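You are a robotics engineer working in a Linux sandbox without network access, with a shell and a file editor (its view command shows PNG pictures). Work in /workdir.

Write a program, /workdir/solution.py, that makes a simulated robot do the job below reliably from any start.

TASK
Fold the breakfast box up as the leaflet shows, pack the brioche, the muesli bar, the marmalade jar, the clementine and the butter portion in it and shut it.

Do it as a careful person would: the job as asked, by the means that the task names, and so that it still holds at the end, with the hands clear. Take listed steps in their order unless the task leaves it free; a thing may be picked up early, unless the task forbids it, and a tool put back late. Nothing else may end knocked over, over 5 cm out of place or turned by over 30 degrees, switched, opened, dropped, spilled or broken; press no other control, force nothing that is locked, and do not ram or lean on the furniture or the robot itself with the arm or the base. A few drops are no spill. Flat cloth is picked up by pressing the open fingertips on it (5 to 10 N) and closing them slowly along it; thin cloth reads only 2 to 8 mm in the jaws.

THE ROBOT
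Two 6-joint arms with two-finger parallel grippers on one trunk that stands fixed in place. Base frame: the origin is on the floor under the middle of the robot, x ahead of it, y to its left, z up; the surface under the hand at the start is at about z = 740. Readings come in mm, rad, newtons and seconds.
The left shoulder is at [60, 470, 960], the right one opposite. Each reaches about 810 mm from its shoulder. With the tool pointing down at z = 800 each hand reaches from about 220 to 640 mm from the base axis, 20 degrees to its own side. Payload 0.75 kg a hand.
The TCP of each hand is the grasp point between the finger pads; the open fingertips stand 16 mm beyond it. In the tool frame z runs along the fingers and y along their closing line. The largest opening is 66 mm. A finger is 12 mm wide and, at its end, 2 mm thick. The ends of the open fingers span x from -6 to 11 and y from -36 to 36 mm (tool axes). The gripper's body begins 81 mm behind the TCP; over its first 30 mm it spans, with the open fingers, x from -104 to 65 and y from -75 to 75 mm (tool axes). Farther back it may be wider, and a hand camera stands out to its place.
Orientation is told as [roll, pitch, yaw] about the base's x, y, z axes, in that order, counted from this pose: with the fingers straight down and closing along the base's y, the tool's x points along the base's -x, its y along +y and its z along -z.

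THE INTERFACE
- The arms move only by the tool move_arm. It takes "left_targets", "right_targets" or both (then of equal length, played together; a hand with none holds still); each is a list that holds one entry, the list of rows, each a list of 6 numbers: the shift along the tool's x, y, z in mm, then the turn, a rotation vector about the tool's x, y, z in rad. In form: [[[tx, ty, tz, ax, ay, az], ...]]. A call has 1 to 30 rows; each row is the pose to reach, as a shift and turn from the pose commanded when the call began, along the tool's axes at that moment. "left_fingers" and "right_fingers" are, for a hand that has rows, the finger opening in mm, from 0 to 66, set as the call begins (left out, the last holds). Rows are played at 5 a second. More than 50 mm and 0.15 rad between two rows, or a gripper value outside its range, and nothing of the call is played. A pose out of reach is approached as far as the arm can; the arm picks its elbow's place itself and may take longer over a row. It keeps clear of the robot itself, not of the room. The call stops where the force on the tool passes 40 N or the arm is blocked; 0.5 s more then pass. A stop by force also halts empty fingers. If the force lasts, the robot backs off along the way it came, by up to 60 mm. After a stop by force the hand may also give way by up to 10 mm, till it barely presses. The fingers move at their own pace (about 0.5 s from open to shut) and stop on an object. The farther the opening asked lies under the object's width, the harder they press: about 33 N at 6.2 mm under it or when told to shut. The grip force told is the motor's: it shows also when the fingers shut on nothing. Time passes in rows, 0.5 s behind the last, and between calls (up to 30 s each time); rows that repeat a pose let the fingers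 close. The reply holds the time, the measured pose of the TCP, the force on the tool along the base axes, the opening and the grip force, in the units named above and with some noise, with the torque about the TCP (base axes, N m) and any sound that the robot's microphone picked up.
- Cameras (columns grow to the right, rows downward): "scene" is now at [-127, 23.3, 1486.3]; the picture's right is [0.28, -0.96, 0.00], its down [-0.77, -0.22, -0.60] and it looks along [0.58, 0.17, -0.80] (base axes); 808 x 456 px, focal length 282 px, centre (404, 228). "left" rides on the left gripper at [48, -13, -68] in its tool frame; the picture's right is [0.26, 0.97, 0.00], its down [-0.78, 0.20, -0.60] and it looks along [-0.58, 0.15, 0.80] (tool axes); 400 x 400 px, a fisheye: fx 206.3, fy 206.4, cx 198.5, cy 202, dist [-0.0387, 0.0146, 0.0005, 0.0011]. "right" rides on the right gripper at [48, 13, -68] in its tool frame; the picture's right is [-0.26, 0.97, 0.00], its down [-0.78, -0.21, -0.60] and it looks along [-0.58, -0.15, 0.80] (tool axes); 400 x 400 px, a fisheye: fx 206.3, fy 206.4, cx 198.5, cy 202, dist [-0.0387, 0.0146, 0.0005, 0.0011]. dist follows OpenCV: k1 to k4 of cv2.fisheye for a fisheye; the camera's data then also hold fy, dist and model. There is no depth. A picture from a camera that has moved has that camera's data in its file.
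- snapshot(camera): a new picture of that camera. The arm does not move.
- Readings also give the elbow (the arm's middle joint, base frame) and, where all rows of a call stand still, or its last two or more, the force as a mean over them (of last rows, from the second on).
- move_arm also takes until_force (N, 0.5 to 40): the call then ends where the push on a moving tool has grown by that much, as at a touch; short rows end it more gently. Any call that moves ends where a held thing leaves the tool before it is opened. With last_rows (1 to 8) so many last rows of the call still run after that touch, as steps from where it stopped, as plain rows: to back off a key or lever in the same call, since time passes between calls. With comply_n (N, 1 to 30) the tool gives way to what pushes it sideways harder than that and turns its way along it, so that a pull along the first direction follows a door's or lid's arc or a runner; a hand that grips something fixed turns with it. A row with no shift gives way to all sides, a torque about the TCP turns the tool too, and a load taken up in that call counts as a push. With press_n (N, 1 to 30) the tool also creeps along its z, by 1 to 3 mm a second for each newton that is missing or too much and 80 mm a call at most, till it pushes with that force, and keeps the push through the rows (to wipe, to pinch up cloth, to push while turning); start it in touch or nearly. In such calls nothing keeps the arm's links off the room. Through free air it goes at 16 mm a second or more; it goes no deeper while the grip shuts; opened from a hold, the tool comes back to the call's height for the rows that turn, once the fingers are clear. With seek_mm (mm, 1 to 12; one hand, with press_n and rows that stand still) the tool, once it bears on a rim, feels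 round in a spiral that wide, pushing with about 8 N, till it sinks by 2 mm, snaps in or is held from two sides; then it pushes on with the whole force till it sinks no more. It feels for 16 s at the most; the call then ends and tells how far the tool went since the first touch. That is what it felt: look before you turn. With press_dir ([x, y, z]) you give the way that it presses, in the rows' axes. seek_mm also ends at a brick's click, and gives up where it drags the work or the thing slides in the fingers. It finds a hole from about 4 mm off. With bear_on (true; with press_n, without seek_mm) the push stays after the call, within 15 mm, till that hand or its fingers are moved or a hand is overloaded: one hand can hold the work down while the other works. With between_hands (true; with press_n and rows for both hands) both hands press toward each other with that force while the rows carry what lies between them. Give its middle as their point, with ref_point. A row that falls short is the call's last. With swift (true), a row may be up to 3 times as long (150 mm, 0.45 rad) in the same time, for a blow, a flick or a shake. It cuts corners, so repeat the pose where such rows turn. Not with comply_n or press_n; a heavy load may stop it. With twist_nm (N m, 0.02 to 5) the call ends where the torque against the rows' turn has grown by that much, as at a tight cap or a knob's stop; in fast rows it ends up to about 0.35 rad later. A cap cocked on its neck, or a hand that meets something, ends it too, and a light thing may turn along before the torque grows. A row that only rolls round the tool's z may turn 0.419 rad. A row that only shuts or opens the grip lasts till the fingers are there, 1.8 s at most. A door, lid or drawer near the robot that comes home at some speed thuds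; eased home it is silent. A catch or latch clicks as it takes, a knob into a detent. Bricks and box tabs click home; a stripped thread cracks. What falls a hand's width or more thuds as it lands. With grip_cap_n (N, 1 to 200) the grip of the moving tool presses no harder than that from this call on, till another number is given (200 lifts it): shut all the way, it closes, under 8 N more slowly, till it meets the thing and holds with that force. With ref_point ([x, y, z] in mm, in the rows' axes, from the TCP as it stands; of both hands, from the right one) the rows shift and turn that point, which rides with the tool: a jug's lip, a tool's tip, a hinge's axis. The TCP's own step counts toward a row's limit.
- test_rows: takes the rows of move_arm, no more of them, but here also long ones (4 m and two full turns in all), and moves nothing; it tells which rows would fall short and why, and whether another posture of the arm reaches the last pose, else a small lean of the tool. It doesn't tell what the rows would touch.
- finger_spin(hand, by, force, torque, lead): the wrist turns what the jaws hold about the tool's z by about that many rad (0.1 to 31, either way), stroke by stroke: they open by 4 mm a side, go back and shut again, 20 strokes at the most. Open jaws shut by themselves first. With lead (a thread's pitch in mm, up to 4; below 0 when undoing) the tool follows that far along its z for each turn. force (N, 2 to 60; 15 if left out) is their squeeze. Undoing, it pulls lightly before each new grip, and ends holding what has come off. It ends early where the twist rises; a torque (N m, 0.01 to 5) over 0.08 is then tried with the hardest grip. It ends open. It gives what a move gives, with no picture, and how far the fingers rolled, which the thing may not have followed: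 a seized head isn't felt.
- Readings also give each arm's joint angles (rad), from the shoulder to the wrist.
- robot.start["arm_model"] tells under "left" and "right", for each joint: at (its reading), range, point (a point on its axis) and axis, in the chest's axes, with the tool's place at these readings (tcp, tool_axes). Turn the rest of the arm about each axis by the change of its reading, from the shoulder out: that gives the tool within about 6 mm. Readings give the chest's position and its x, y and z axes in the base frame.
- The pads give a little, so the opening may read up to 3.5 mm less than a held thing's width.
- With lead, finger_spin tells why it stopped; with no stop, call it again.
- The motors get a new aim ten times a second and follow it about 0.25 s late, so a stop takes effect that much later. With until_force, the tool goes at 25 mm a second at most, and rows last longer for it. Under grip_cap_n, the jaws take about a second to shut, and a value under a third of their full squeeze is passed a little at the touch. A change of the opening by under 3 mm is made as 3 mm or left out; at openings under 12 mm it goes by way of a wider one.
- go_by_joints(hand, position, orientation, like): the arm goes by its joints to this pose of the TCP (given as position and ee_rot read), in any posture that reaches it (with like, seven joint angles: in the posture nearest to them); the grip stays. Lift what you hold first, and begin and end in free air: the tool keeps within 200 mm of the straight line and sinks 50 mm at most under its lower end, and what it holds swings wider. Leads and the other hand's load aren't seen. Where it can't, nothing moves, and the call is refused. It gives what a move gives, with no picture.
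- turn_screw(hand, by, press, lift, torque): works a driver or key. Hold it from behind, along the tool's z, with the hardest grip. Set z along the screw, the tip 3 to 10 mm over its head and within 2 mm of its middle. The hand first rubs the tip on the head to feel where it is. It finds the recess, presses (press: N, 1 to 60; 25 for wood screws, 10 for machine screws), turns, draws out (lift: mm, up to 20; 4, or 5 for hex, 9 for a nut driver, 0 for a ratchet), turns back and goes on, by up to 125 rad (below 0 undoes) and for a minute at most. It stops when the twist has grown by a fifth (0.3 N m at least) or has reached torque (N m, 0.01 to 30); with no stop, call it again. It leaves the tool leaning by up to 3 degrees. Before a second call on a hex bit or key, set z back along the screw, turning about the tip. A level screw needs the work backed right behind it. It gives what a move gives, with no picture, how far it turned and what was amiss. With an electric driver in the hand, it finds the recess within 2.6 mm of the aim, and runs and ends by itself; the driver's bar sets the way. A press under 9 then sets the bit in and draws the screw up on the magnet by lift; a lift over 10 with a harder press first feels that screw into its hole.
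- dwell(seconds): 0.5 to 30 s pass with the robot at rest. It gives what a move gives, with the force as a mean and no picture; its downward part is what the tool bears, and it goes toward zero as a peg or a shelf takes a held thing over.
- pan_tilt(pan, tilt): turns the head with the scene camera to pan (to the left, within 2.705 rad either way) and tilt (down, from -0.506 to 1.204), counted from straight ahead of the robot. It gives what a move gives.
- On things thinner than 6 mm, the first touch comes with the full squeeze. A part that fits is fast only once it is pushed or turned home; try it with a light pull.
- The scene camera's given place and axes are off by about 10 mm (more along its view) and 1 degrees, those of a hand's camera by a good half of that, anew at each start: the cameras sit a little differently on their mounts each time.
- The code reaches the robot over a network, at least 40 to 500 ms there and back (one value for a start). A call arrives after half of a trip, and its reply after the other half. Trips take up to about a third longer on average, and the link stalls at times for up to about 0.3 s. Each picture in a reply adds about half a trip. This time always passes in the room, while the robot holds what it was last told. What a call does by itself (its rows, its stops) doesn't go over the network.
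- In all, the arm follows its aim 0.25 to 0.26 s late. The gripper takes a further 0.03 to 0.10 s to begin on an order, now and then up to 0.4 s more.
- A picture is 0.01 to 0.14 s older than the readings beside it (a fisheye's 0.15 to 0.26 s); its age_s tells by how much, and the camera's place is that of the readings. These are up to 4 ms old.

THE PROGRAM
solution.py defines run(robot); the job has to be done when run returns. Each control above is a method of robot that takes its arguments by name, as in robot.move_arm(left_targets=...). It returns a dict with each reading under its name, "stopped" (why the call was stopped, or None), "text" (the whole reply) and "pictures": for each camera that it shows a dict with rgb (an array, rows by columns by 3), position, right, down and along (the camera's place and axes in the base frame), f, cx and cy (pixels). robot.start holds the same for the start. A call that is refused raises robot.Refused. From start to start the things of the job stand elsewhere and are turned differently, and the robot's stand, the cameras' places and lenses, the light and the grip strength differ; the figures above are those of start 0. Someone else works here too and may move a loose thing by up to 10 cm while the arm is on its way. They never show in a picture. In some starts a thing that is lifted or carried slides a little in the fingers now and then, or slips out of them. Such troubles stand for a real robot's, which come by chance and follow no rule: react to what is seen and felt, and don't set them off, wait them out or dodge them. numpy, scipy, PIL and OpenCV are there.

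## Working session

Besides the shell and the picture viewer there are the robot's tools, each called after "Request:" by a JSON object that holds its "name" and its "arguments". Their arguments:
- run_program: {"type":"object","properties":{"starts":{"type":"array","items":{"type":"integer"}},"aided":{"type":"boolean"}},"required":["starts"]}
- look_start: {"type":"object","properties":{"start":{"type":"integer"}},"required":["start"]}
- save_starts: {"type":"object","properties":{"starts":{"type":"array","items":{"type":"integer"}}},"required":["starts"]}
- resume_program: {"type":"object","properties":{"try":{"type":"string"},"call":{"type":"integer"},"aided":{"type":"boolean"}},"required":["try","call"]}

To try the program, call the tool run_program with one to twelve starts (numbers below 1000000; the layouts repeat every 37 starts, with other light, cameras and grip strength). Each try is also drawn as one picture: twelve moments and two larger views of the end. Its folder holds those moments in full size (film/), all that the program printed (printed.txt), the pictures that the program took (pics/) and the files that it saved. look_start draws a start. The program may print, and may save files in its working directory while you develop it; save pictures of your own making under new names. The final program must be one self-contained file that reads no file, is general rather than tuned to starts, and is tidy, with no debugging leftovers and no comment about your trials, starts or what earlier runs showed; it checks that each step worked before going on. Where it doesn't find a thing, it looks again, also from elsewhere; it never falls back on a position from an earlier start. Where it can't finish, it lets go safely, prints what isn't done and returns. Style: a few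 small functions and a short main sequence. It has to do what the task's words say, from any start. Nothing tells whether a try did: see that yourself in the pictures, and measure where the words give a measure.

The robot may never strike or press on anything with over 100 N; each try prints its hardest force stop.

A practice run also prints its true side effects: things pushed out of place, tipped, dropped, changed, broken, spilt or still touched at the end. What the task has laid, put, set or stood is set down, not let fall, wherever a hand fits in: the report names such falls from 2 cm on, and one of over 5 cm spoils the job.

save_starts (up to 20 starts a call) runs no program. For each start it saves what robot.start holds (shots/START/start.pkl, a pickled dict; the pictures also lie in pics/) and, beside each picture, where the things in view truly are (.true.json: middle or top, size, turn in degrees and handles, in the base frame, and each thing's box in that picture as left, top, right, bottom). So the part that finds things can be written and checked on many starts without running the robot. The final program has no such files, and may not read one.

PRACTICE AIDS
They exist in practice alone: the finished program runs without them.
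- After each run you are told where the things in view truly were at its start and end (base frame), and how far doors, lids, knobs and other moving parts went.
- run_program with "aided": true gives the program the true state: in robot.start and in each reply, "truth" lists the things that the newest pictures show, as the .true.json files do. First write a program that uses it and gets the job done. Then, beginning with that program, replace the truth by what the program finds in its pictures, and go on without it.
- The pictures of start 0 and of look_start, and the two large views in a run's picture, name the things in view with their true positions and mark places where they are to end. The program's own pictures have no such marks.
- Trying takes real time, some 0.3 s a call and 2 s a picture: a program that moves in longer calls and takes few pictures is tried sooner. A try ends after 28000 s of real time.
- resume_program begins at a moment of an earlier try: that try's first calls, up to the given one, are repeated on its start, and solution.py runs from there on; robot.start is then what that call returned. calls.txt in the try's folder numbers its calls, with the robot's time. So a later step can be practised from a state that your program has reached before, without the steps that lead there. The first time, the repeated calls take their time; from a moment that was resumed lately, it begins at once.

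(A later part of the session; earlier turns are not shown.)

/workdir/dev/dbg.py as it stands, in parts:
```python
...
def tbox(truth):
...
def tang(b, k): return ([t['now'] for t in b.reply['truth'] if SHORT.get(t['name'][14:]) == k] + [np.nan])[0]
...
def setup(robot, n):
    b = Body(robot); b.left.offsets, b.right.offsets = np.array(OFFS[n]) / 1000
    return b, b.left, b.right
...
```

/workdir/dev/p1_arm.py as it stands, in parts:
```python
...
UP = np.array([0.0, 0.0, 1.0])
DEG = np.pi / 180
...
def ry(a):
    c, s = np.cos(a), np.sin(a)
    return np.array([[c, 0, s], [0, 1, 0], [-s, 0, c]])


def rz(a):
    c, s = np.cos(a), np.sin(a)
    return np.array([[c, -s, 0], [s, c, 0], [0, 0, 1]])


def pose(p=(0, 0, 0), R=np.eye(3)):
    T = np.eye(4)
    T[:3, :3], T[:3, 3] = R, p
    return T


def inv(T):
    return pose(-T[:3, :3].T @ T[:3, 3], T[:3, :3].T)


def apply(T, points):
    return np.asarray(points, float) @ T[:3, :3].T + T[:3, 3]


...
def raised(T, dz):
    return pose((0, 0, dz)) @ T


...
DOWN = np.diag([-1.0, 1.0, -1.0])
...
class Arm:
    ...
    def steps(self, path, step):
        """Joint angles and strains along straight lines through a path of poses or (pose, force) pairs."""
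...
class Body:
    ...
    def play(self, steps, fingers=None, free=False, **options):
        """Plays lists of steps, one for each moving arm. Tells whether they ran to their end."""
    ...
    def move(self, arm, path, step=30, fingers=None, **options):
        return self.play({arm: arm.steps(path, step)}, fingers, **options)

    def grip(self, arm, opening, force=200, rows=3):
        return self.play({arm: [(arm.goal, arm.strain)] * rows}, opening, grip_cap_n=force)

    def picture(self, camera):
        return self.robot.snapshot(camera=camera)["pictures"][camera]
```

```bash
cd /workdir
cat > dev/e17.py <<'E'
def run(robot):
    b, L, R = setup(robot, 26)
    def rep(tag):
        Bn = tbox(b.reply['truth']); print(tag, apply(inv(Bn) @ R.tip, [0, -R.opening / 2, 0]), apply(inv(Bn) @ R.tip, [0, R.opening / 2, 0]), R.opening, b.reply['right_finger_force'], (Bn[:3, :3].T @ R.force).round(), tang(b, 'far'))
    b.move(R, [raised(R.tip, -30)], free=True)
    for N, P in ((5, 14), (9, 20), (13, 24)):
        B = tbox(b.reply['truth'])
        def at(z, lean, w=66, u=97): return B @ pose((u, 0, z), ry(lean * DEG) @ rz(-90 * DEG) @ DOWN) @ pose((0, w / 2, 0))
        b.move(R, [at(70, 1.3)], fingers=66, free=True); b.move(R, [at(12, 1.3)], free=True); b.move(R, [at(4.5, 1.3), (at(4.5, 1.3), -3 * UP)], step=4); rep('down')
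        b.grip(R, 0, N); rep('pinch')
        w = R.opening
        for a in (-1.3, 0, 2, 4, 6, 9, 12, 15, 18, 22, 26, 30, 35):
            b.move(R, [(at(4.5, -a, w, 130 - w / 2), -P * UP)], step=4); rep(a)
            if R.opening < 55: break
        robot.dwell(seconds=3); b.grip(R, 66); b.move(R, [raised(R.tip, 30)], step=8); rep('rest')
        if tang(b, 'far') > 6: break
E
cat dev/p1_arm.py dev/dbg.py dev/e17.py > solution.py
```

```text
(no output)
```

Request:
{"name": "resume_program", "arguments": {"try": "023_start26", "call": 28, "aided": true}}

```text
start 26: the program ran to its end; ended at 122 s after 39 calls; force stops 0; side effects: none; picture: runs/024_start26/film.png
truly, at the start (base frame, mm): breakfast box middle [423.0, -117.0, 741.0], turned 168.0 degrees; brioche middle [413.0, 219.0, 757.0], turned -7.0 degrees; breakfast box inside top [422.0, -119.0, 743.0], turned 168.0 degrees; muesli bar middle [411.0, 337.0, 749.0], turned 127.0 degrees; marmalade jar middle [664.0, 177.0, 760.0], turned 74.0 degrees; clementine middle [554.0, 393.0, 759.0], turned 70.0 degrees; butter portion middle [271.0, 197.0, 748.0], turned 11.0 degrees; breakfast box right side middle [295.0, -90.0, 741.0], turned to 0.0 degrees (shut 90.0, open 0.0); breakfast box right front ear middle [320.0, 30.0, 741.0], turned to -0.0 degrees (shut 90.0, open 0.0); breakfast box right back ear middle [270.0, -210.0, 741.0], turned to 0.0 degrees (shut 90.0, open 0.0); breakfast box front wall middle [449.0, 6.0, 741.0], turned to -0.0 degrees (shut 90.0, open 0.0); breakfast box wall top middle [455.0, 38.0, 741.0], turned to -0.0 degrees (shut 90.0, open 0.0); breakfast box back wall middle [397.0, -240.0, 741.0], turned to -0.0 degrees (shut 90.0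, open 0.0); breakfast box inner wall middle [462.0, 69.0, 741.0], turned to -0.0 degrees (shut 90.0, open 0.0); breakfast box right lid wing middle [254.0, -337.0, 741.0], turned to 0.0 degrees (shut 90.0, open 0.0); breakfast box left side middle [551.0, -144.0, 741.0], turned to 0.0 degrees (shut 90.0, open 0.0)
truly, at the end (base frame, mm): breakfast box middle [412.0, -253.0, 742.0], turned 174.0 degrees; brioche middle [413.0, 219.0, 757.0], turned -7.0 degrees; breakfast box inside top [412.0, -255.0, 743.0], turned 174.0 degrees; muesli bar middle [411.0, 337.0, 749.0], turned 127.0 degrees; marmalade jar middle [664.0, 177.0, 760.0], turned 74.0 degrees; clementine middle [554.0, 393.0, 759.0], turned 70.0 degrees; butter portion middle [271.0, 197.0, 748.0], turned 11.0 degrees; breakfast box left side middle [542.0, -267.0, 742.0], turned to 0.6 degrees (shut 90.0, open 0.0); breakfast box left back ear middle [530.0, -389.0, 742.0], turned to 0.0 degrees (shut 90.0, open 0.0); breakfast box left front ear middle [555.0, -145.0, 742.0], turned to 0.0 degrees (shut 90.0, open 0.0); breakfast box back wall middle [399.0, -378.0, 741.0], turned to -0.0 degrees (shut 90.0, open 0.0); breakfast box front wall middle [425.0, -128.0, 742.0], turned to 0.0 degrees (shut 90.0, open 0.0); breakfast box wall top middle [429.0, -96.0, 742.0], turned to -0.0 degrees (shut 90.0, open 0.0); breakfast box inner wall middle [432.0, -64.0, 742.0], turned to -0.0 degrees (shut 90.0, open 0.0); breakfast box left lid wing middle [506.0, -514.0, 742.0], turned to 0.0 degrees (shut 90.0, open 0.0); breakfast box right side middle [282.0, -240.0, 742.0], turned to 0.0 degrees (shut 90.0, open 0.0)
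truly, parts that move: breakfast box right side turns from 90 (shut) to 0 (open) degrees: 0 at the start, 0 to 0 on the way, 0 at the end; breakfast box right front ear turns from 90 (shut) to 0 (open) degrees: -0 at the start, -0 to -0 on the way, -0 at the end; breakfast box right back ear turns from 90 (shut) to 0 (open) degrees: 0 at the start, 0 to 0 on the way, 0 at the end; breakfast box front wall turns from 90 (shut) to 0 (open) degrees: -0 at the start, -0 to -0 on the way, 0 at the end; breakfast box wall top turns from 90 (shut) to 0 (open) degrees: -0 at the start, -0 to -0 on the way, -0 at the end; breakfast box back wall turns from 90 (shut) to 0 (open) degrees: -0 at the start, -0 to -0 on the way, -0 at the end; breakfast box inner wall turns from 90 (shut) to 0 (open) degrees: -0 at the start, -0 to -0 on the way, -0 at the end; breakfast box right lid wing turns from 90 (shut) to 0 (open) degrees: 0 at the start, 0 to 0 on the way, 0 at the end
down [96.5 -0.8  4.7] [162.4  -0.2   2.9] 65.9 0.1 [-5. -3.  9.] 0.0
pinch [96.7 -0.8  4.5] [159.6  -0.2   2.6] 63.0 4.7 [-1. -1. 13.] 0.0
-1.3 [96.7 -0.8  4.4] [159.7  -0.3   2.7] 63.0 4.2 [-3. -1. 22.] 0.2
0 [96.6 -0.8  4.5] [159.6  -0.2   4.4] 63.0 4.5 [ 7.  5. 12.] 1.7
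2 [96.9 -0.7  4.7] [159.5  -0.2   6.2] 62.6 3.5 [ 7.  4. 12.] 3.4
4 [96.8 -0.9  4.8] [159.2  -0.4   8.8] 62.6 3.6 [ 7.  5. 10.] 6.0
6 [96.7 -0.9  4.8] [159.   -0.3  10.7] 62.6 3.4 [ 8.  5. 10.] 7.8
9 [96.8 -0.6  5.1] [146.4  -0.1  12. ] 50.0 1.3 [ 1.  2. 15.] 0.0
rest [102.1  -4.1  33.6] [167.2  -3.3  44.1] 65.9 0.0 [ 3.  2. -3.] 0.0
down [98.9 -1.9  4.8] [164.8  -1.9   3.1] 65.9 0.2 [-3. -2. 12.] 0.0
pinch [99.3 -1.8  4.8] [159.1  -1.5   3.1] 59.8 7.6 [ 2.  1. 14.] 0.1
-1.3 [99.5 -1.9  4.6] [159.3  -1.7   2.9] 59.8 8.1 [ 4.  2. 31.] 0.1
0 [99.3 -1.7  4.7] [159.1  -1.4   4.9] 59.8 8.1 [10.  6. 13.] 1.9
2 [99.6 -2.   4.8] [159.4  -1.8   6.6] 59.8 7.5 [10.  5. 12.] 3.6
4 [99.5 -2.1  5. ] [158.8  -2.    8.9] 59.4 7.9 [10.  5. 14.] 5.7
6 [100.   -1.7   5.1] [159.1  -1.6  10.7] 59.4 7.3 [ 9.  5. 13.] 7.4
9 [101.2  -1.9   4.8] [135.5  -1.2   9.1] 34.6 2.0 [-4. -2. 17.] 0.0
rest [93.1 -3.6 33.8] [158.4  -3.5  43.1] 65.9 0.1 [ 2.  1. -4.] 0.0
down [96.8 -2.   4.9] [162.7  -1.7   2.8] 65.9 0.8 [-8. -5. 13.] 0.0
pinch [97.7 -1.7  4.8] [159.5  -1.2   2.9] 61.9 12.2 [-1. -1. 15.] 0.2
-1.3 [97.7 -1.8  4.5] [159.6  -1.4   2.6] 61.9 11.8 [ 3.  1. 34.] 0.2
0 [97.3 -2.   4.6] [159.2  -1.5   4.5] 61.9 12.3 [ 6.  4. 19.] 1.9
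2 [97.4 -1.7  4.8] [158.9  -1.3   7. ] 61.6 12.0 [ 9.  5. 17.] 4.2
4 [97.3 -2.3  4.8] [158.8  -2.    8.6] 61.6 11.6 [ 9.  5. 18.] 5.9
6 [100.2  -2.6   4.7] [135.7  -2.5   7.3] 35.6 3.6 [-5. -2. 25.] 0.7
rest [86.3 -1.6 33.6] [152.   -1.6  38.1] 65.9 0.0 [ 1.  0. -4.] 0.6
```

```bash
cd /workdir
cat > dev/e18.py <<'E'
def run(robot):
    b, L, R = setup(robot, 26)
    def rep(tag):
        Bn = tbox(b.reply['truth']); print(tag, apply(inv(Bn) @ R.tip, [0, -R.opening / 2, 0]), apply(inv(Bn) @ R.tip, [0, R.opening / 2, 0]), R.opening, b.reply['right_finger_force'], (Bn[:3, :3].T @ R.force).round(), tang(b, 'far'))
    b.move(R, [raised(R.tip, -30)], free=True)
    for P in (5, 12):
        B = tbox(b.reply['truth'])
        def at(z, lean, w=66, u=97): return B @ pose((u, -60, z), ry(lean * DEG) @ rz(-90 * DEG) @ DOWN) @ pose((0, w / 2, 0))
        b.move(R, [at(70, 1.3)], fingers=66, free=True, grip_cap_n=200); b.move(R, [at(12, 1.3)], free=True); b.move(R, [at(4.5, 1.3)], step=4)
        b.play({R: [(R.goal, R.strain)] * 10}, press_n=P); rep('down')
        for w in (62, 58.5, 55, 51):
            b.play({R: R.steps([at(4.5, 1.3, w, 159.6 - w)], 4) * 8}, press_n=P, fingers=w); rep(w)
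        b.grip(R, 66); R.checks = 0; b.move(R, [raised(R.tip, 40)], step=8, free=True)
    b.move(R, [pose((300, -520, 1000), DOWN)], free=True)
    robot.pan_tilt(pan=-1.0, tilt=0.7); b.picture('scene')
E
cat dev/p1_arm.py dev/dbg.py dev/e18.py > solution.py
```

```text
(no output)
```

Request:
{"name": "resume_program", "arguments": {"try": "023_start26", "call": 28, "aided": true}}

```text
start 26: the program ran to its end; ended at 96 s after 24 calls; force stops 0; side effects: none; picture: runs/025_start26/film.png
truly, at the start (base frame, mm): breakfast box middle [423.0, -117.0, 741.0], turned 168.0 degrees; brioche middle [413.0, 219.0, 757.0], turned -7.0 degrees; breakfast box inside top [422.0, -119.0, 743.0], turned 168.0 degrees; muesli bar middle [411.0, 337.0, 749.0], turned 127.0 degrees; marmalade jar middle [664.0, 177.0, 760.0], turned 74.0 degrees; clementine middle [554.0, 393.0, 759.0], turned 70.0 degrees; butter portion middle [271.0, 197.0, 748.0], turned 11.0 degrees; breakfast box right side middle [295.0, -90.0, 741.0], turned to 0.0 degrees (shut 90.0, open 0.0); breakfast box right front ear middle [320.0, 30.0, 741.0], turned to -0.0 degrees (shut 90.0, open 0.0); breakfast box right back ear middle [270.0, -210.0, 741.0], turned to 0.0 degrees (shut 90.0, open 0.0); breakfast box front wall middle [449.0, 6.0, 741.0], turned to -0.0 degrees (shut 90.0, open 0.0); breakfast box wall top middle [455.0, 38.0, 741.0], turned to -0.0 degrees (shut 90.0, open 0.0); breakfast box back wall middle [397.0, -240.0, 741.0], turned to -0.0 degrees (shut 90.0, open 0.0); breakfast box inner wall middle [462.0, 69.0, 741.0], turned to -0.0 degrees (shut 90.0, open 0.0); breakfast box right lid wing middle [254.0, -337.0, 741.0], turned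 to 0.0 degrees (shut 90.0, open 0.0); breakfast box left side middle [551.0, -144.0, 741.0], turned to 0.0 degrees (shut 90.0, open 0.0)
truly, at the end (base frame, mm): breakfast box middle [425.0, -244.0, 742.0], turned 173.0 degrees; brioche middle [413.0, 219.0, 757.0], turned -7.0 degrees; breakfast box inside top [425.0, -246.0, 743.0], turned 173.0 degrees; muesli bar middle [411.0, 337.0, 749.0], turned 127.0 degrees; clementine middle [554.0, 393.0, 759.0], turned 70.0 degrees; butter portion middle [271.0, 197.0, 748.0], turned 11.0 degrees; breakfast box right lid wing middle [276.0, -478.0, 742.0], turned to 0.0 degrees (shut 90.0, open 0.0); breakfast box lid middle [396.0, -489.0, 741.0], turned to -0.0 degrees (shut 90.0, open 0.0); breakfast box lid flap middle [382.0, -604.0, 742.0], turned to 0.0 degrees (shut 90.0, open 0.0); breakfast box right back ear middle [281.0, -351.0, 742.0], turned to 0.0 degrees (shut 90.0, open 0.0); breakfast box back wall middle [410.0, -369.0, 741.0], turned to -0.0 degrees (shut 90.0, open 0.0); breakfast box left lid wing middle [515.0, -507.0, 742.0], turned to 0.0 degrees (shut 90.0, open 0.0); name card middle [328.0, 696.0, 766.0], turned -85.0 degrees; name card middle [376.0, 701.0, 766.0], turned -85.0 degrees; card holder middle [352.0, 699.0, 748.0], turned -85.0 degrees; breakfast box left back ear middle [540.0, -382.0, 742.0], turned to 0.0 degrees (shut 90.0, open 0.0)
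truly, parts that move: breakfast box right side turns from 90 (shut) to 0 (open) degrees: 0 at the start, 0 to 0 on the way, 0 at the end; breakfast box right front ear turns from 90 (shut) to 0 (open) degrees: -0 at the start, -0 to -0 on the way, -0 at the end; breakfast box right back ear turns from 90 (shut) to 0 (open) degrees: 0 at the start, 0 to 0 on the way, 0 at the end; breakfast box front wall turns from 90 (shut) to 0 (open) degrees: -0 at the start, -0 to -0 on the way, 0 at the end; breakfast box wall top turns from 90 (shut) to 0 (open) degrees: -0 at the start, -0 to -0 on the way, 0 at the end; breakfast box back wall turns from 90 (shut) to 0 (open) degrees: -0 at the start, -0 to -0 on the way, -0 at the end; breakfast box inner wall turns from 90 (shut) to 0 (open) degrees: -0 at the start, -0 to -0 on the way, -0 at the end; breakfast box right lid wing turns from 90 (shut) to 0 (open) degrees: 0 at the start, 0 to 0 on the way, 0 at the end
down [ 97.3 -59.7   4.8] [163.1 -59.3   3. ] 65.9 0.0 [-4. -2.  7.] 0.0
62 [ 97.7 -59.5   5.1] [160.7 -59.3   4.6] 63.0 2.1 [ 0.  0. 11.] 0.0
58.5 [100.3 -59.3   5.1] [159.3 -58.9   4. ] 59.0 3.1 [-1. -1.  7.] 0.1
55 [102.3 -58.9   5.1] [159.5 -58.5   4. ] 57.2 4.2 [-8. -3.  8.] 0.1
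51 [107.2 -59.4   4.9] [159.4 -58.9   3.8] 52.2 2.5 [-9. -4.  8.] -0.0
down [ 98.1 -61.6   5.1] [164.  -61.5   3.9] 65.9 0.0 [ 0. -0. 14.] 0.0
62 [ 98.8 -61.4   5. ] [162.1 -61.1   4.9] 63.4 3.3 [-1. -2. 16.] 0.0
58.5 [ 98.6 -61.6   5.1] [159.1 -61.3   4.4] 60.5 5.0 [-6. -3. 12.] 0.0
55 [101.5 -61.2   4.9] [159.5 -61.3   3.8] 58.0 5.9 [-6. -2. 15.] 0.0
51 [104.9 -61.    4.9] [159.3 -60.5   3.8] 54.4 6.7 [-10.  -4.  15.] 0.0
```

```bash
cd /workdir && ls dev runs && cat dev/p1_arm.py
```

```text
dev:
an10.py
an9.py
armdata.pkl
armfit.py
armfit2.py
dbg.py
e1.py
e10.py
e11.py
e12.py
e13.py
e14.py
e15.py
e16.py
e17.py
e18.py
e2.py
e3.py
e4.py
e5.py
e6.py
e7.py
e8.py
e9.py
e_cal.py
fingfit.py
fitshape.py
flatfit.py
kin.py
lay.py
lib0.py
mont.py
p1_arm.py
top.py
vis0.py

runs:
003_start14
004_start14
005_start11
005_start12
005_start26
006_start26
007_start12
008_start12
009_start12
010_start12
011_start12
012_start12
013_start12
014_start12
015_start12
015_start26
016_start12
017_start12
018_start12
019_start12
020_start12
021_start12
022_start26
023_start26
024_start26
025_start26
import cv2
import numpy as np
from scipy.optimize import least_squares
from scipy.spatial.transform import Rotation

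# ---------------------------------------------------------------- geometry (mm, rad)

UP = np.array([0.0, 0.0, 1.0])
DEG = np.pi / 180


class Trouble(Exception):
    """A step that cannot be completed."""


def unit(v):
    v = np.asarray(v, float)
    return v / (np.linalg.norm(v, axis=-1, keepdims=True) + 1e-12)


def rx(a):
    c, s = np.cos(a), np.sin(a)
    return np.array([[1, 0, 0], [0, c, -s], [0, s, c]])


def ry(a):
    c, s = np.cos(a), np.sin(a)
    return np.array([[c, 0, s], [0, 1, 0], [-s, 0, c]])


def rz(a):
    c, s = np.cos(a), np.sin(a)
    return np.array([[c, -s, 0], [s, c, 0], [0, 0, 1]])


def pose(p=(0, 0, 0), R=np.eye(3)):
    T = np.eye(4)
    T[:3, :3], T[:3, 3] = R, p
    return T


def inv(T):
    return pose(-T[:3, :3].T @ T[:3, 3], T[:3, :3].T)


def apply(T, points):
    return np.asarray(points, float) @ T[:3, :3].T + T[:3, 3]


def turn(point, axis, angle):
    """The rigid motion that turns about a line."""
    R = cv2.Rodrigues(unit(axis) * angle)[0]
    return pose(point - R @ point, R)


def nudge(d):
    """A small rigid motion: a shift, and a turn given as mm at 200 mm."""
    return pose(d[:3], cv2.Rodrigues(np.asarray(d[3:6], float) / 200)[0])


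def rotvec(R):
    return Rotation.from_matrix(R).as_rotvec()


def blend(A, B, t):
    R = A[:3, :3] @ cv2.Rodrigues(rotvec(A[:3, :3].T @ B[:3, :3]) * t)[0]
    return pose(A[:3, 3] + (B[:3, 3] - A[:3, 3]) * t, R)


def raised(T, dz):
    return pose((0, 0, dz)) @ T


# ---------------------------------------------------------------- arms

DOWN = np.diag([-1.0, 1.0, -1.0])
TIP = pose((4, 0, 16))                  # all hand poses are of the point between the fingertips
UPPER_ARM, FOREARM, WRIST, CRANK = 305.9, 300.0, 199.8, 0.196
Q_LOW = np.array([-3.05, -1.81, 0.30, -3.05, 0.12, -3.05])
Q_HIGH = np.array([3.05, 1.2217, 3.10, 3.05, 2.199, 3.05])
STIFFNESS = np.array([64.0, 265.0, 227.0, 70.0, 30.0, 10.0])     # of the joints, N m/rad


class Arm:
    """One arm: its kinematics, its calibration and what it was last told."""

    def __init__(self, name, start):
        self.name, self.side = name, 1 if name == "right" else -1
        self.shoulder = np.array([60.0, -470.0 * self.side, 960.0])
        self.offsets = np.zeros(6)
        self.read(start)
        self.resync()

    def read(self, reply):
        R = Rotation.from_euler("xyz", reply[self.name + "_ee_rot"]).as_matrix() @ DOWN
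        self.reading = pose(reply[self.name + "_position"], R)
        self.q = self.joints(self.reading)
        self.opening = reply[self.name + "_opening"]
        self.force = np.array(reply[self.name + "_contact_force"])

    def resync(self):
        """Takes the measured pose as the commanded one, as the robot does after a stop."""
        self.told, self.goal, self.checks = self.reading, self.q, 0
        self.heading, self.strain = np.zeros(6), np.zeros(6)

    def observe(self):
        """Corrects the record of the commanded pose by where the arm came to rest in free air."""
        self.checks += 1
        self.told = blend(self.told, self.forward(self.q + self.lead(self.goal)), max(0.15, 1 / (self.checks + 0.2)))

    def forward(self, q):
        waist = rz(self.side * q[0])
        fore = waist @ ry(q[1] + q[2])
        R = fore @ rz(self.side * q[3]) @ ry(q[4]) @ rz(self.side * q[5])
        elbow = self.shoulder + (waist @ ry(q[1] + CRANK))[:, 2] * UPPER_ARM
        return pose(elbow + fore[:, 2] * FOREARM + R[:, 2] * WRIST, R)

    def joints(self, T):
        w = T[:3, 3] - T[:3, 2] * WRIST - self.shoulder
        waist = np.arctan2(w[1], w[0])
        bend = np.arccos(np.clip((w @ w - UPPER_ARM ** 2 - FOREARM ** 2) / (2 * UPPER_ARM * FOREARM), -1, 1))
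        lift = np.arctan2(np.hypot(w[0], w[1]), w[2])
        lift -= np.arctan2(FOREARM * np.sin(bend), UPPER_ARM + FOREARM * np.cos(bend))
        M = (rz(waist) @ ry(lift + bend)).T @ T[:3, :3]
        return np.array([self.side * waist, lift - CRANK, bend + CRANK, self.side * np.arctan2(M[1, 2], M[0, 2]),
                         np.arccos(np.clip(M[2, 2], -1, 1)), self.side * np.arctan2(M[2, 1], -M[2, 0])])

    def tip_at(self, q):
        return self.forward(q + self.offsets) @ TIP

    def joints_for(self, tip):
        return self.joints(tip @ inv(TIP)) - self.offsets

    def slack(self, tip):
        """How far the nearest joint is from its end in this pose."""
        q = self.joints_for(tip)
        return min((q - Q_LOW).min(), (Q_HIGH - q).min())

    @property
    def tip(self):
        return self.tip_at(self.q)

    @property
    def aim(self):
        return self.tip_at(self.goal)

    def lead(self, q):
        """How far the joints trail their aim through friction and weight, on their present heading."""
        elbow = UPPER_ARM * np.sin(q[1] + CRANK)
        hand = np.linalg.norm((apply(self.forward(q), (0, 0, -WRIST / 2)) - self.shoulder)[:2])
        load = (elbow + hand) / 1000 - 0.7
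        friction = np.array([1.8, 14 + 14.4 * load, 6.6, 3.4, 3.2, 3.0])
        sag = np.array([0, -7.2 - 21.8 * load, 9.5 - 0.047 * (hand - elbow), 0, 0, 0])
        return (friction * self.heading + sag) / 1000

    def strain_for(self, q, force):
        """How far the soft joints must be aimed beyond q for the fingertips to exert this force."""
        here = self.tip_at(q)[:3, 3]
        return np.array([(self.tip_at(q + d)[:3, 3] - here) @ force for d in np.eye(6) / 1000]) / STIFFNESS

    def steps(self, path, step):
        """Joint angles and strains along straight lines through a path of poses or (pose, force) pairs."""
        out, last, strain = [], self.aim, self.strain
        for point in path:
            T, force = point if isinstance(point, tuple) else (point, np.zeros(3))
            more = self.strain_for(self.joints_for(T), force) - strain
            span = max(np.linalg.norm(T[:3, 3] - last[:3, 3]) / step, np.abs(more).max() / 0.04,
                       np.linalg.norm(rotvec(last[:3, :3].T @ T[:3, :3])) / min(0.1, step / 80))
            n = max(1, int(np.ceil(span)))
            out += [(self.joints_for(blend(last, T, t)), strain + more * t) for t in np.arange(1, n + 1) / n]
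            last, strain = T, strain + more
        return out

    def rows(self, steps):
        """Rows of move_arm for these steps, each leading by the joints' friction."""
        base, rows = inv(self.told), []
        for q, strain in steps:
            self.heading = np.clip(self.heading + 500 * (q + strain - self.goal - self.strain), -1, 1)
            self.goal, self.strain, self.told = q, strain, self.forward(q + strain + self.lead(q))
            D = base @ self.told
            rows.append([float(x) for x in (*D[:3, 3], *rotvec(D[:3, :3]))])
        return rows


class Body:
    """The robot: both arms and the cameras."""

    def __init__(self, robot):
        self.robot, self.reply = robot, robot.start
        self.left, self.right = Arm("left", robot.start), Arm("right", robot.start)

    def take(self, reply):
        self.reply = reply
        self.left.read(reply)
        self.right.read(reply)

    def play(self, steps, fingers=None, free=False, **options):
        """Plays lists of steps, one for each moving arm. Tells whether they ran to their end."""
        count = max(len(s) for s in steps.values())
        for first in range(0, count, 30):
            call = dict(options)
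            for arm, s in steps.items():
                call[arm.name + "_targets"] = [arm.rows((s + s[-1:] * (count - len(s)))[first:first + 30])]
                if fingers is not None:
                    call[arm.name + "_fingers"] = float(fingers)
            self.take(self.robot.move_arm(**call))
            short = [arm for arm in steps if arm.name + " hand out of reach" in self.reply["text"]]
            if self.reply["stopped"] or short:
                for arm in steps:
                    arm.resync()
                return False
        if free:
            for arm in steps:
                arm.observe()
        return True

    def move(self, arm, path, step=30, fingers=None, **options):
        return self.play({arm: arm.steps(path, step)}, fingers, **options)

    def grip(self, arm, opening, force=200, rows=3):
        return self.play({arm: [(arm.goal, arm.strain)] * rows}, opening, grip_cap_n=force)

    def picture(self, camera):
        return self.robot.snapshot(camera=camera)["pictures"][camera]
```

```bash
cd /workdir && cat dev/dbg.py && cat dev/e11.py && cat dev/e18.py
```

```text
# ---- debugging aids
import pickle, json
np.set_printoptions(suppress=True, precision=1, linewidth=200)
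SHORT = {'left side':'far','right side':'near','left front ear':'farFE','right front ear':'nearFE','left back ear':'farBE','right back ear':'nearBE','front wall':'front','wall top':'top','inner wall':'inner','back wall':'back','lid':'lid','left lid wing':'farW','right lid wing':'nearW','lid flap':'flap'}
def tbox(truth):
    t = [t for t in truth if t['name'] == 'breakfast box'][0]
    B = pose((t['centre'][0], t['centre'][1], 740), rz((t['yaw'] - 180) * DEG))
    H = {SHORT[x['name'][14:]]: x for x in truth if x['name'][14:] in SHORT}
    P = [((0, 0), t['centre'])] + [(FLAT[k], x['centre']) for k, x in H.items() if k in FLAT and x['centre'][2] < 746]
    if len(P) > 2:
        f = lambda d: np.r_[np.concatenate([(apply(B @ pose((d[0], d[1], 0), rz(d[2] * DEG)), (*p, 0)) - c)[:2] for p, c in P]), d[2]]
        d = least_squares(f, np.zeros(3), loss='cauchy').x
        B = B @ pose((d[0], d[1], 0), rz(d[2] * DEG))
    return B
FLAT = dict(far=(130.5, 0), near=(-130.5, 0), front=(0, 125.6), back=(0, -125.6), lid=(0, -246.1), flap=(0, -362.7))
def tang(b, k): return ([t['now'] for t in b.reply['truth'] if SHORT.get(t['name'][14:]) == k] + [np.nan])[0]
def tstate(truth):
    o = ''
    for t in truth or []:
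        n = t['name'][14:]
        if t['name'] == 'breakfast box': o += f"box{[int(c) for c in t['centre']]} {(t['yaw'])%360-180:.0f} t{t['tilt']} "
        if n in SHORT and abs(t['now']) > 1: o += f"{SHORT[n]}={t['now']:.0f} "
    return o
def say(b, tag, arm, B):
    r = b.reply; x = [l for l in r['text'].split('\n') if not l.startswith(('left_', 'right_', 'chest', 'head', 'time_s', 'left joints', 'right joints', 'stops so'))]
    print(f"{tag:8s} tip{apply(inv(B), arm.tip[:3, 3])} aim{apply(inv(B), arm.aim[:3, 3])} F{(B[:3,:3].T @ arm.force).round(0)} o{arm.opening} g{r[arm.name + '_finger_force']} | {tstate(r.get('truth'))}", *x)
def felt(a):
    e = a.joints(a.told) - a.q - a.lead(a.goal); w = 1 / np.array([3, 20, 10, 4, 4, 4])
    A = np.array([a.strain_for(a.q, f) for f in np.eye(3)]).T
    return np.linalg.lstsq(A * w[:, None], e * w, rcond=None)[0]
OFFS = {12: ([-33.8, -2.0, -6.0, 65.3, 43.7, -36.2], [-6.7, -14.1, 17.2, 44.0, -31.2, -35.6]), 26: ([11.8,12.7,-10.5,-54.2,12.2,-47.0], [-7.0,1.6,-10.9,19.2,18.9,-8.0])}
def setup(robot, n):
    b = Body(robot); b.left.offsets, b.right.offsets = np.array(OFFS[n]) / 1000
    return b, b.left, b.right
_play = Body.play
def _play2(self, *a, **k):
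    ok = _play(self, *a, **k)
    if not ok: print('  !!', *[l[:160] for l in self.reply['text'].split('\n') if 'reach' in l or 'stopped' in l])
    return ok
Body.play = _play2
def run(robot):
    b = Body(robot); L, R = b.left, b.right
    L.offsets = np.array([-33.8, -2.0, -6.0, 65.3, 43.7, -36.2]) / 1000; R.offsets = np.array([-6.7, -14.1, 17.2, 44.0, -31.2, -35.6]) / 1000
    B = tbox(robot.start['truth'])
    b.play({L: L.steps([pose((330, 450, 1000), DOWN)], 35), R: R.steps([pose((330, -500, 1000), DOWN)], 35)}, free=True)
    robot.pan_tilt(pan=-0.15, tilt=0.95); b.picture('scene')
    OL = rz(90 * DEG) @ ry(10 * DEG) @ DOWN
    b.move(L, [B @ pose((-25, 30, 80), OL), B @ pose((-25, 30, 15), OL)], free=True)
    H = B @ pose((-25, 30, 3), OL); b.move(L, [H, (H, -13 * UP)], step=5); say(b, 'hold', L, B)
    B = tbox(b.reply['truth']); U = B[:3, 0]
    def at(u, z, lean, roll=0): return B @ pose((u, -20, z), ry(lean * DEG) @ rx(roll * DEG) @ rz(-90 * DEG) @ DOWN) @ pose((0, -33, 0))
    def rep(tag):
        Bn = tbox(b.reply['truth']); f = apply(inv(Bn) @ R.tip, [0, 33, 0]); a = [t['now'] for t in b.reply['truth'] if t['name'].endswith('left side')]
        print(tag, f, 'ang %.1f r %.1f' % (np.degrees(np.arctan2(f[2] - 1.5, f[0] - 101.5)), np.hypot(f[2] - 1.5, f[0] - 101.5)), a, (B[:3, :3].T @ R.force).round(0), b.reply['stopped'] or '')
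        return a[0]
    for name, press, roll in (('press', 12, 0), ('roll', 6, 20)):
        B = tbox(b.reply['truth']); U = B[:3, 0]
        b.move(R, [at(164, 70, 4), at(164, 10, 4)], free=True); b.move(R, [at(164, 0, 4), (at(164, 0, 4), -press * UP)], step=4); rep(name)
        b.move(R, [(at(159, 0, 4), -press * UP - (press * .8 + 3) * U)], step=4); rep('in')
        b.move(R, [(at(159.5, 0, 4), -7 * U - 3 * UP)], step=4); rep('ease')
        for a in (4, 4.1, 8, 12, 16, 20, 25, 30, 40, 50, 60, 75, 90, 105, 120):
            r = 58 + a / 10; c, s = np.cos(a * DEG), np.sin(a * DEG); N = max(0, 7 - a / 7); T = min(5, a * .3)
            b.move(R, [(at(101.5 + (58 if a < 35 else 45) * c, (58 if a < 35 else 45) * s, min(4 + a / 2, 12, (80 - a) * .7), roll if a > 4 else 0), (-N * c - T * s) * U + (-N * s + T * c) * UP)], step=4)
            if rep(a) < 1 and a > 10: break
        else:
            b.picture('right')
            for u in (100, 110, 125):
                b.move(R, [at(u, 35, -10)], step=6); rep('back')
            b.move(R, [at(140, 35, 0), at(145, 90, 0)], step=10); rep('up')
            for k in (2, 10, 30): b.take(robot.dwell(seconds=k)); rep('wait')
            return
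def run(robot):
    b, L, R = setup(robot, 26)
    def rep(tag):
        Bn = tbox(b.reply['truth']); print(tag, apply(inv(Bn) @ R.tip, [0, -R.opening / 2, 0]), apply(inv(Bn) @ R.tip, [0, R.opening / 2, 0]), R.opening, b.reply['right_finger_force'], (Bn[:3, :3].T @ R.force).round(), tang(b, 'far'))
    b.move(R, [raised(R.tip, -30)], free=True)
    for P in (5, 12):
        B = tbox(b.reply['truth'])
        def at(z, lean, w=66, u=97): return B @ pose((u, -60, z), ry(lean * DEG) @ rz(-90 * DEG) @ DOWN) @ pose((0, w / 2, 0))
        b.move(R, [at(70, 1.3)], fingers=66, free=True, grip_cap_n=200); b.move(R, [at(12, 1.3)], free=True); b.move(R, [at(4.5, 1.3)], step=4)
        b.play({R: [(R.goal, R.strain)] * 10}, press_n=P); rep('down')
        for w in (62, 58.5, 55, 51):
            b.play({R: R.steps([at(4.5, 1.3, w, 159.6 - w)], 4) * 8}, press_n=P, fingers=w); rep(w)
        b.grip(R, 66); R.checks = 0; b.move(R, [raised(R.tip, 40)], step=8, free=True)
    b.move(R, [pose((300, -520, 1000), DOWN)], free=True)
    robot.pan_tilt(pan=-1.0, tilt=0.7); b.picture('scene')
```

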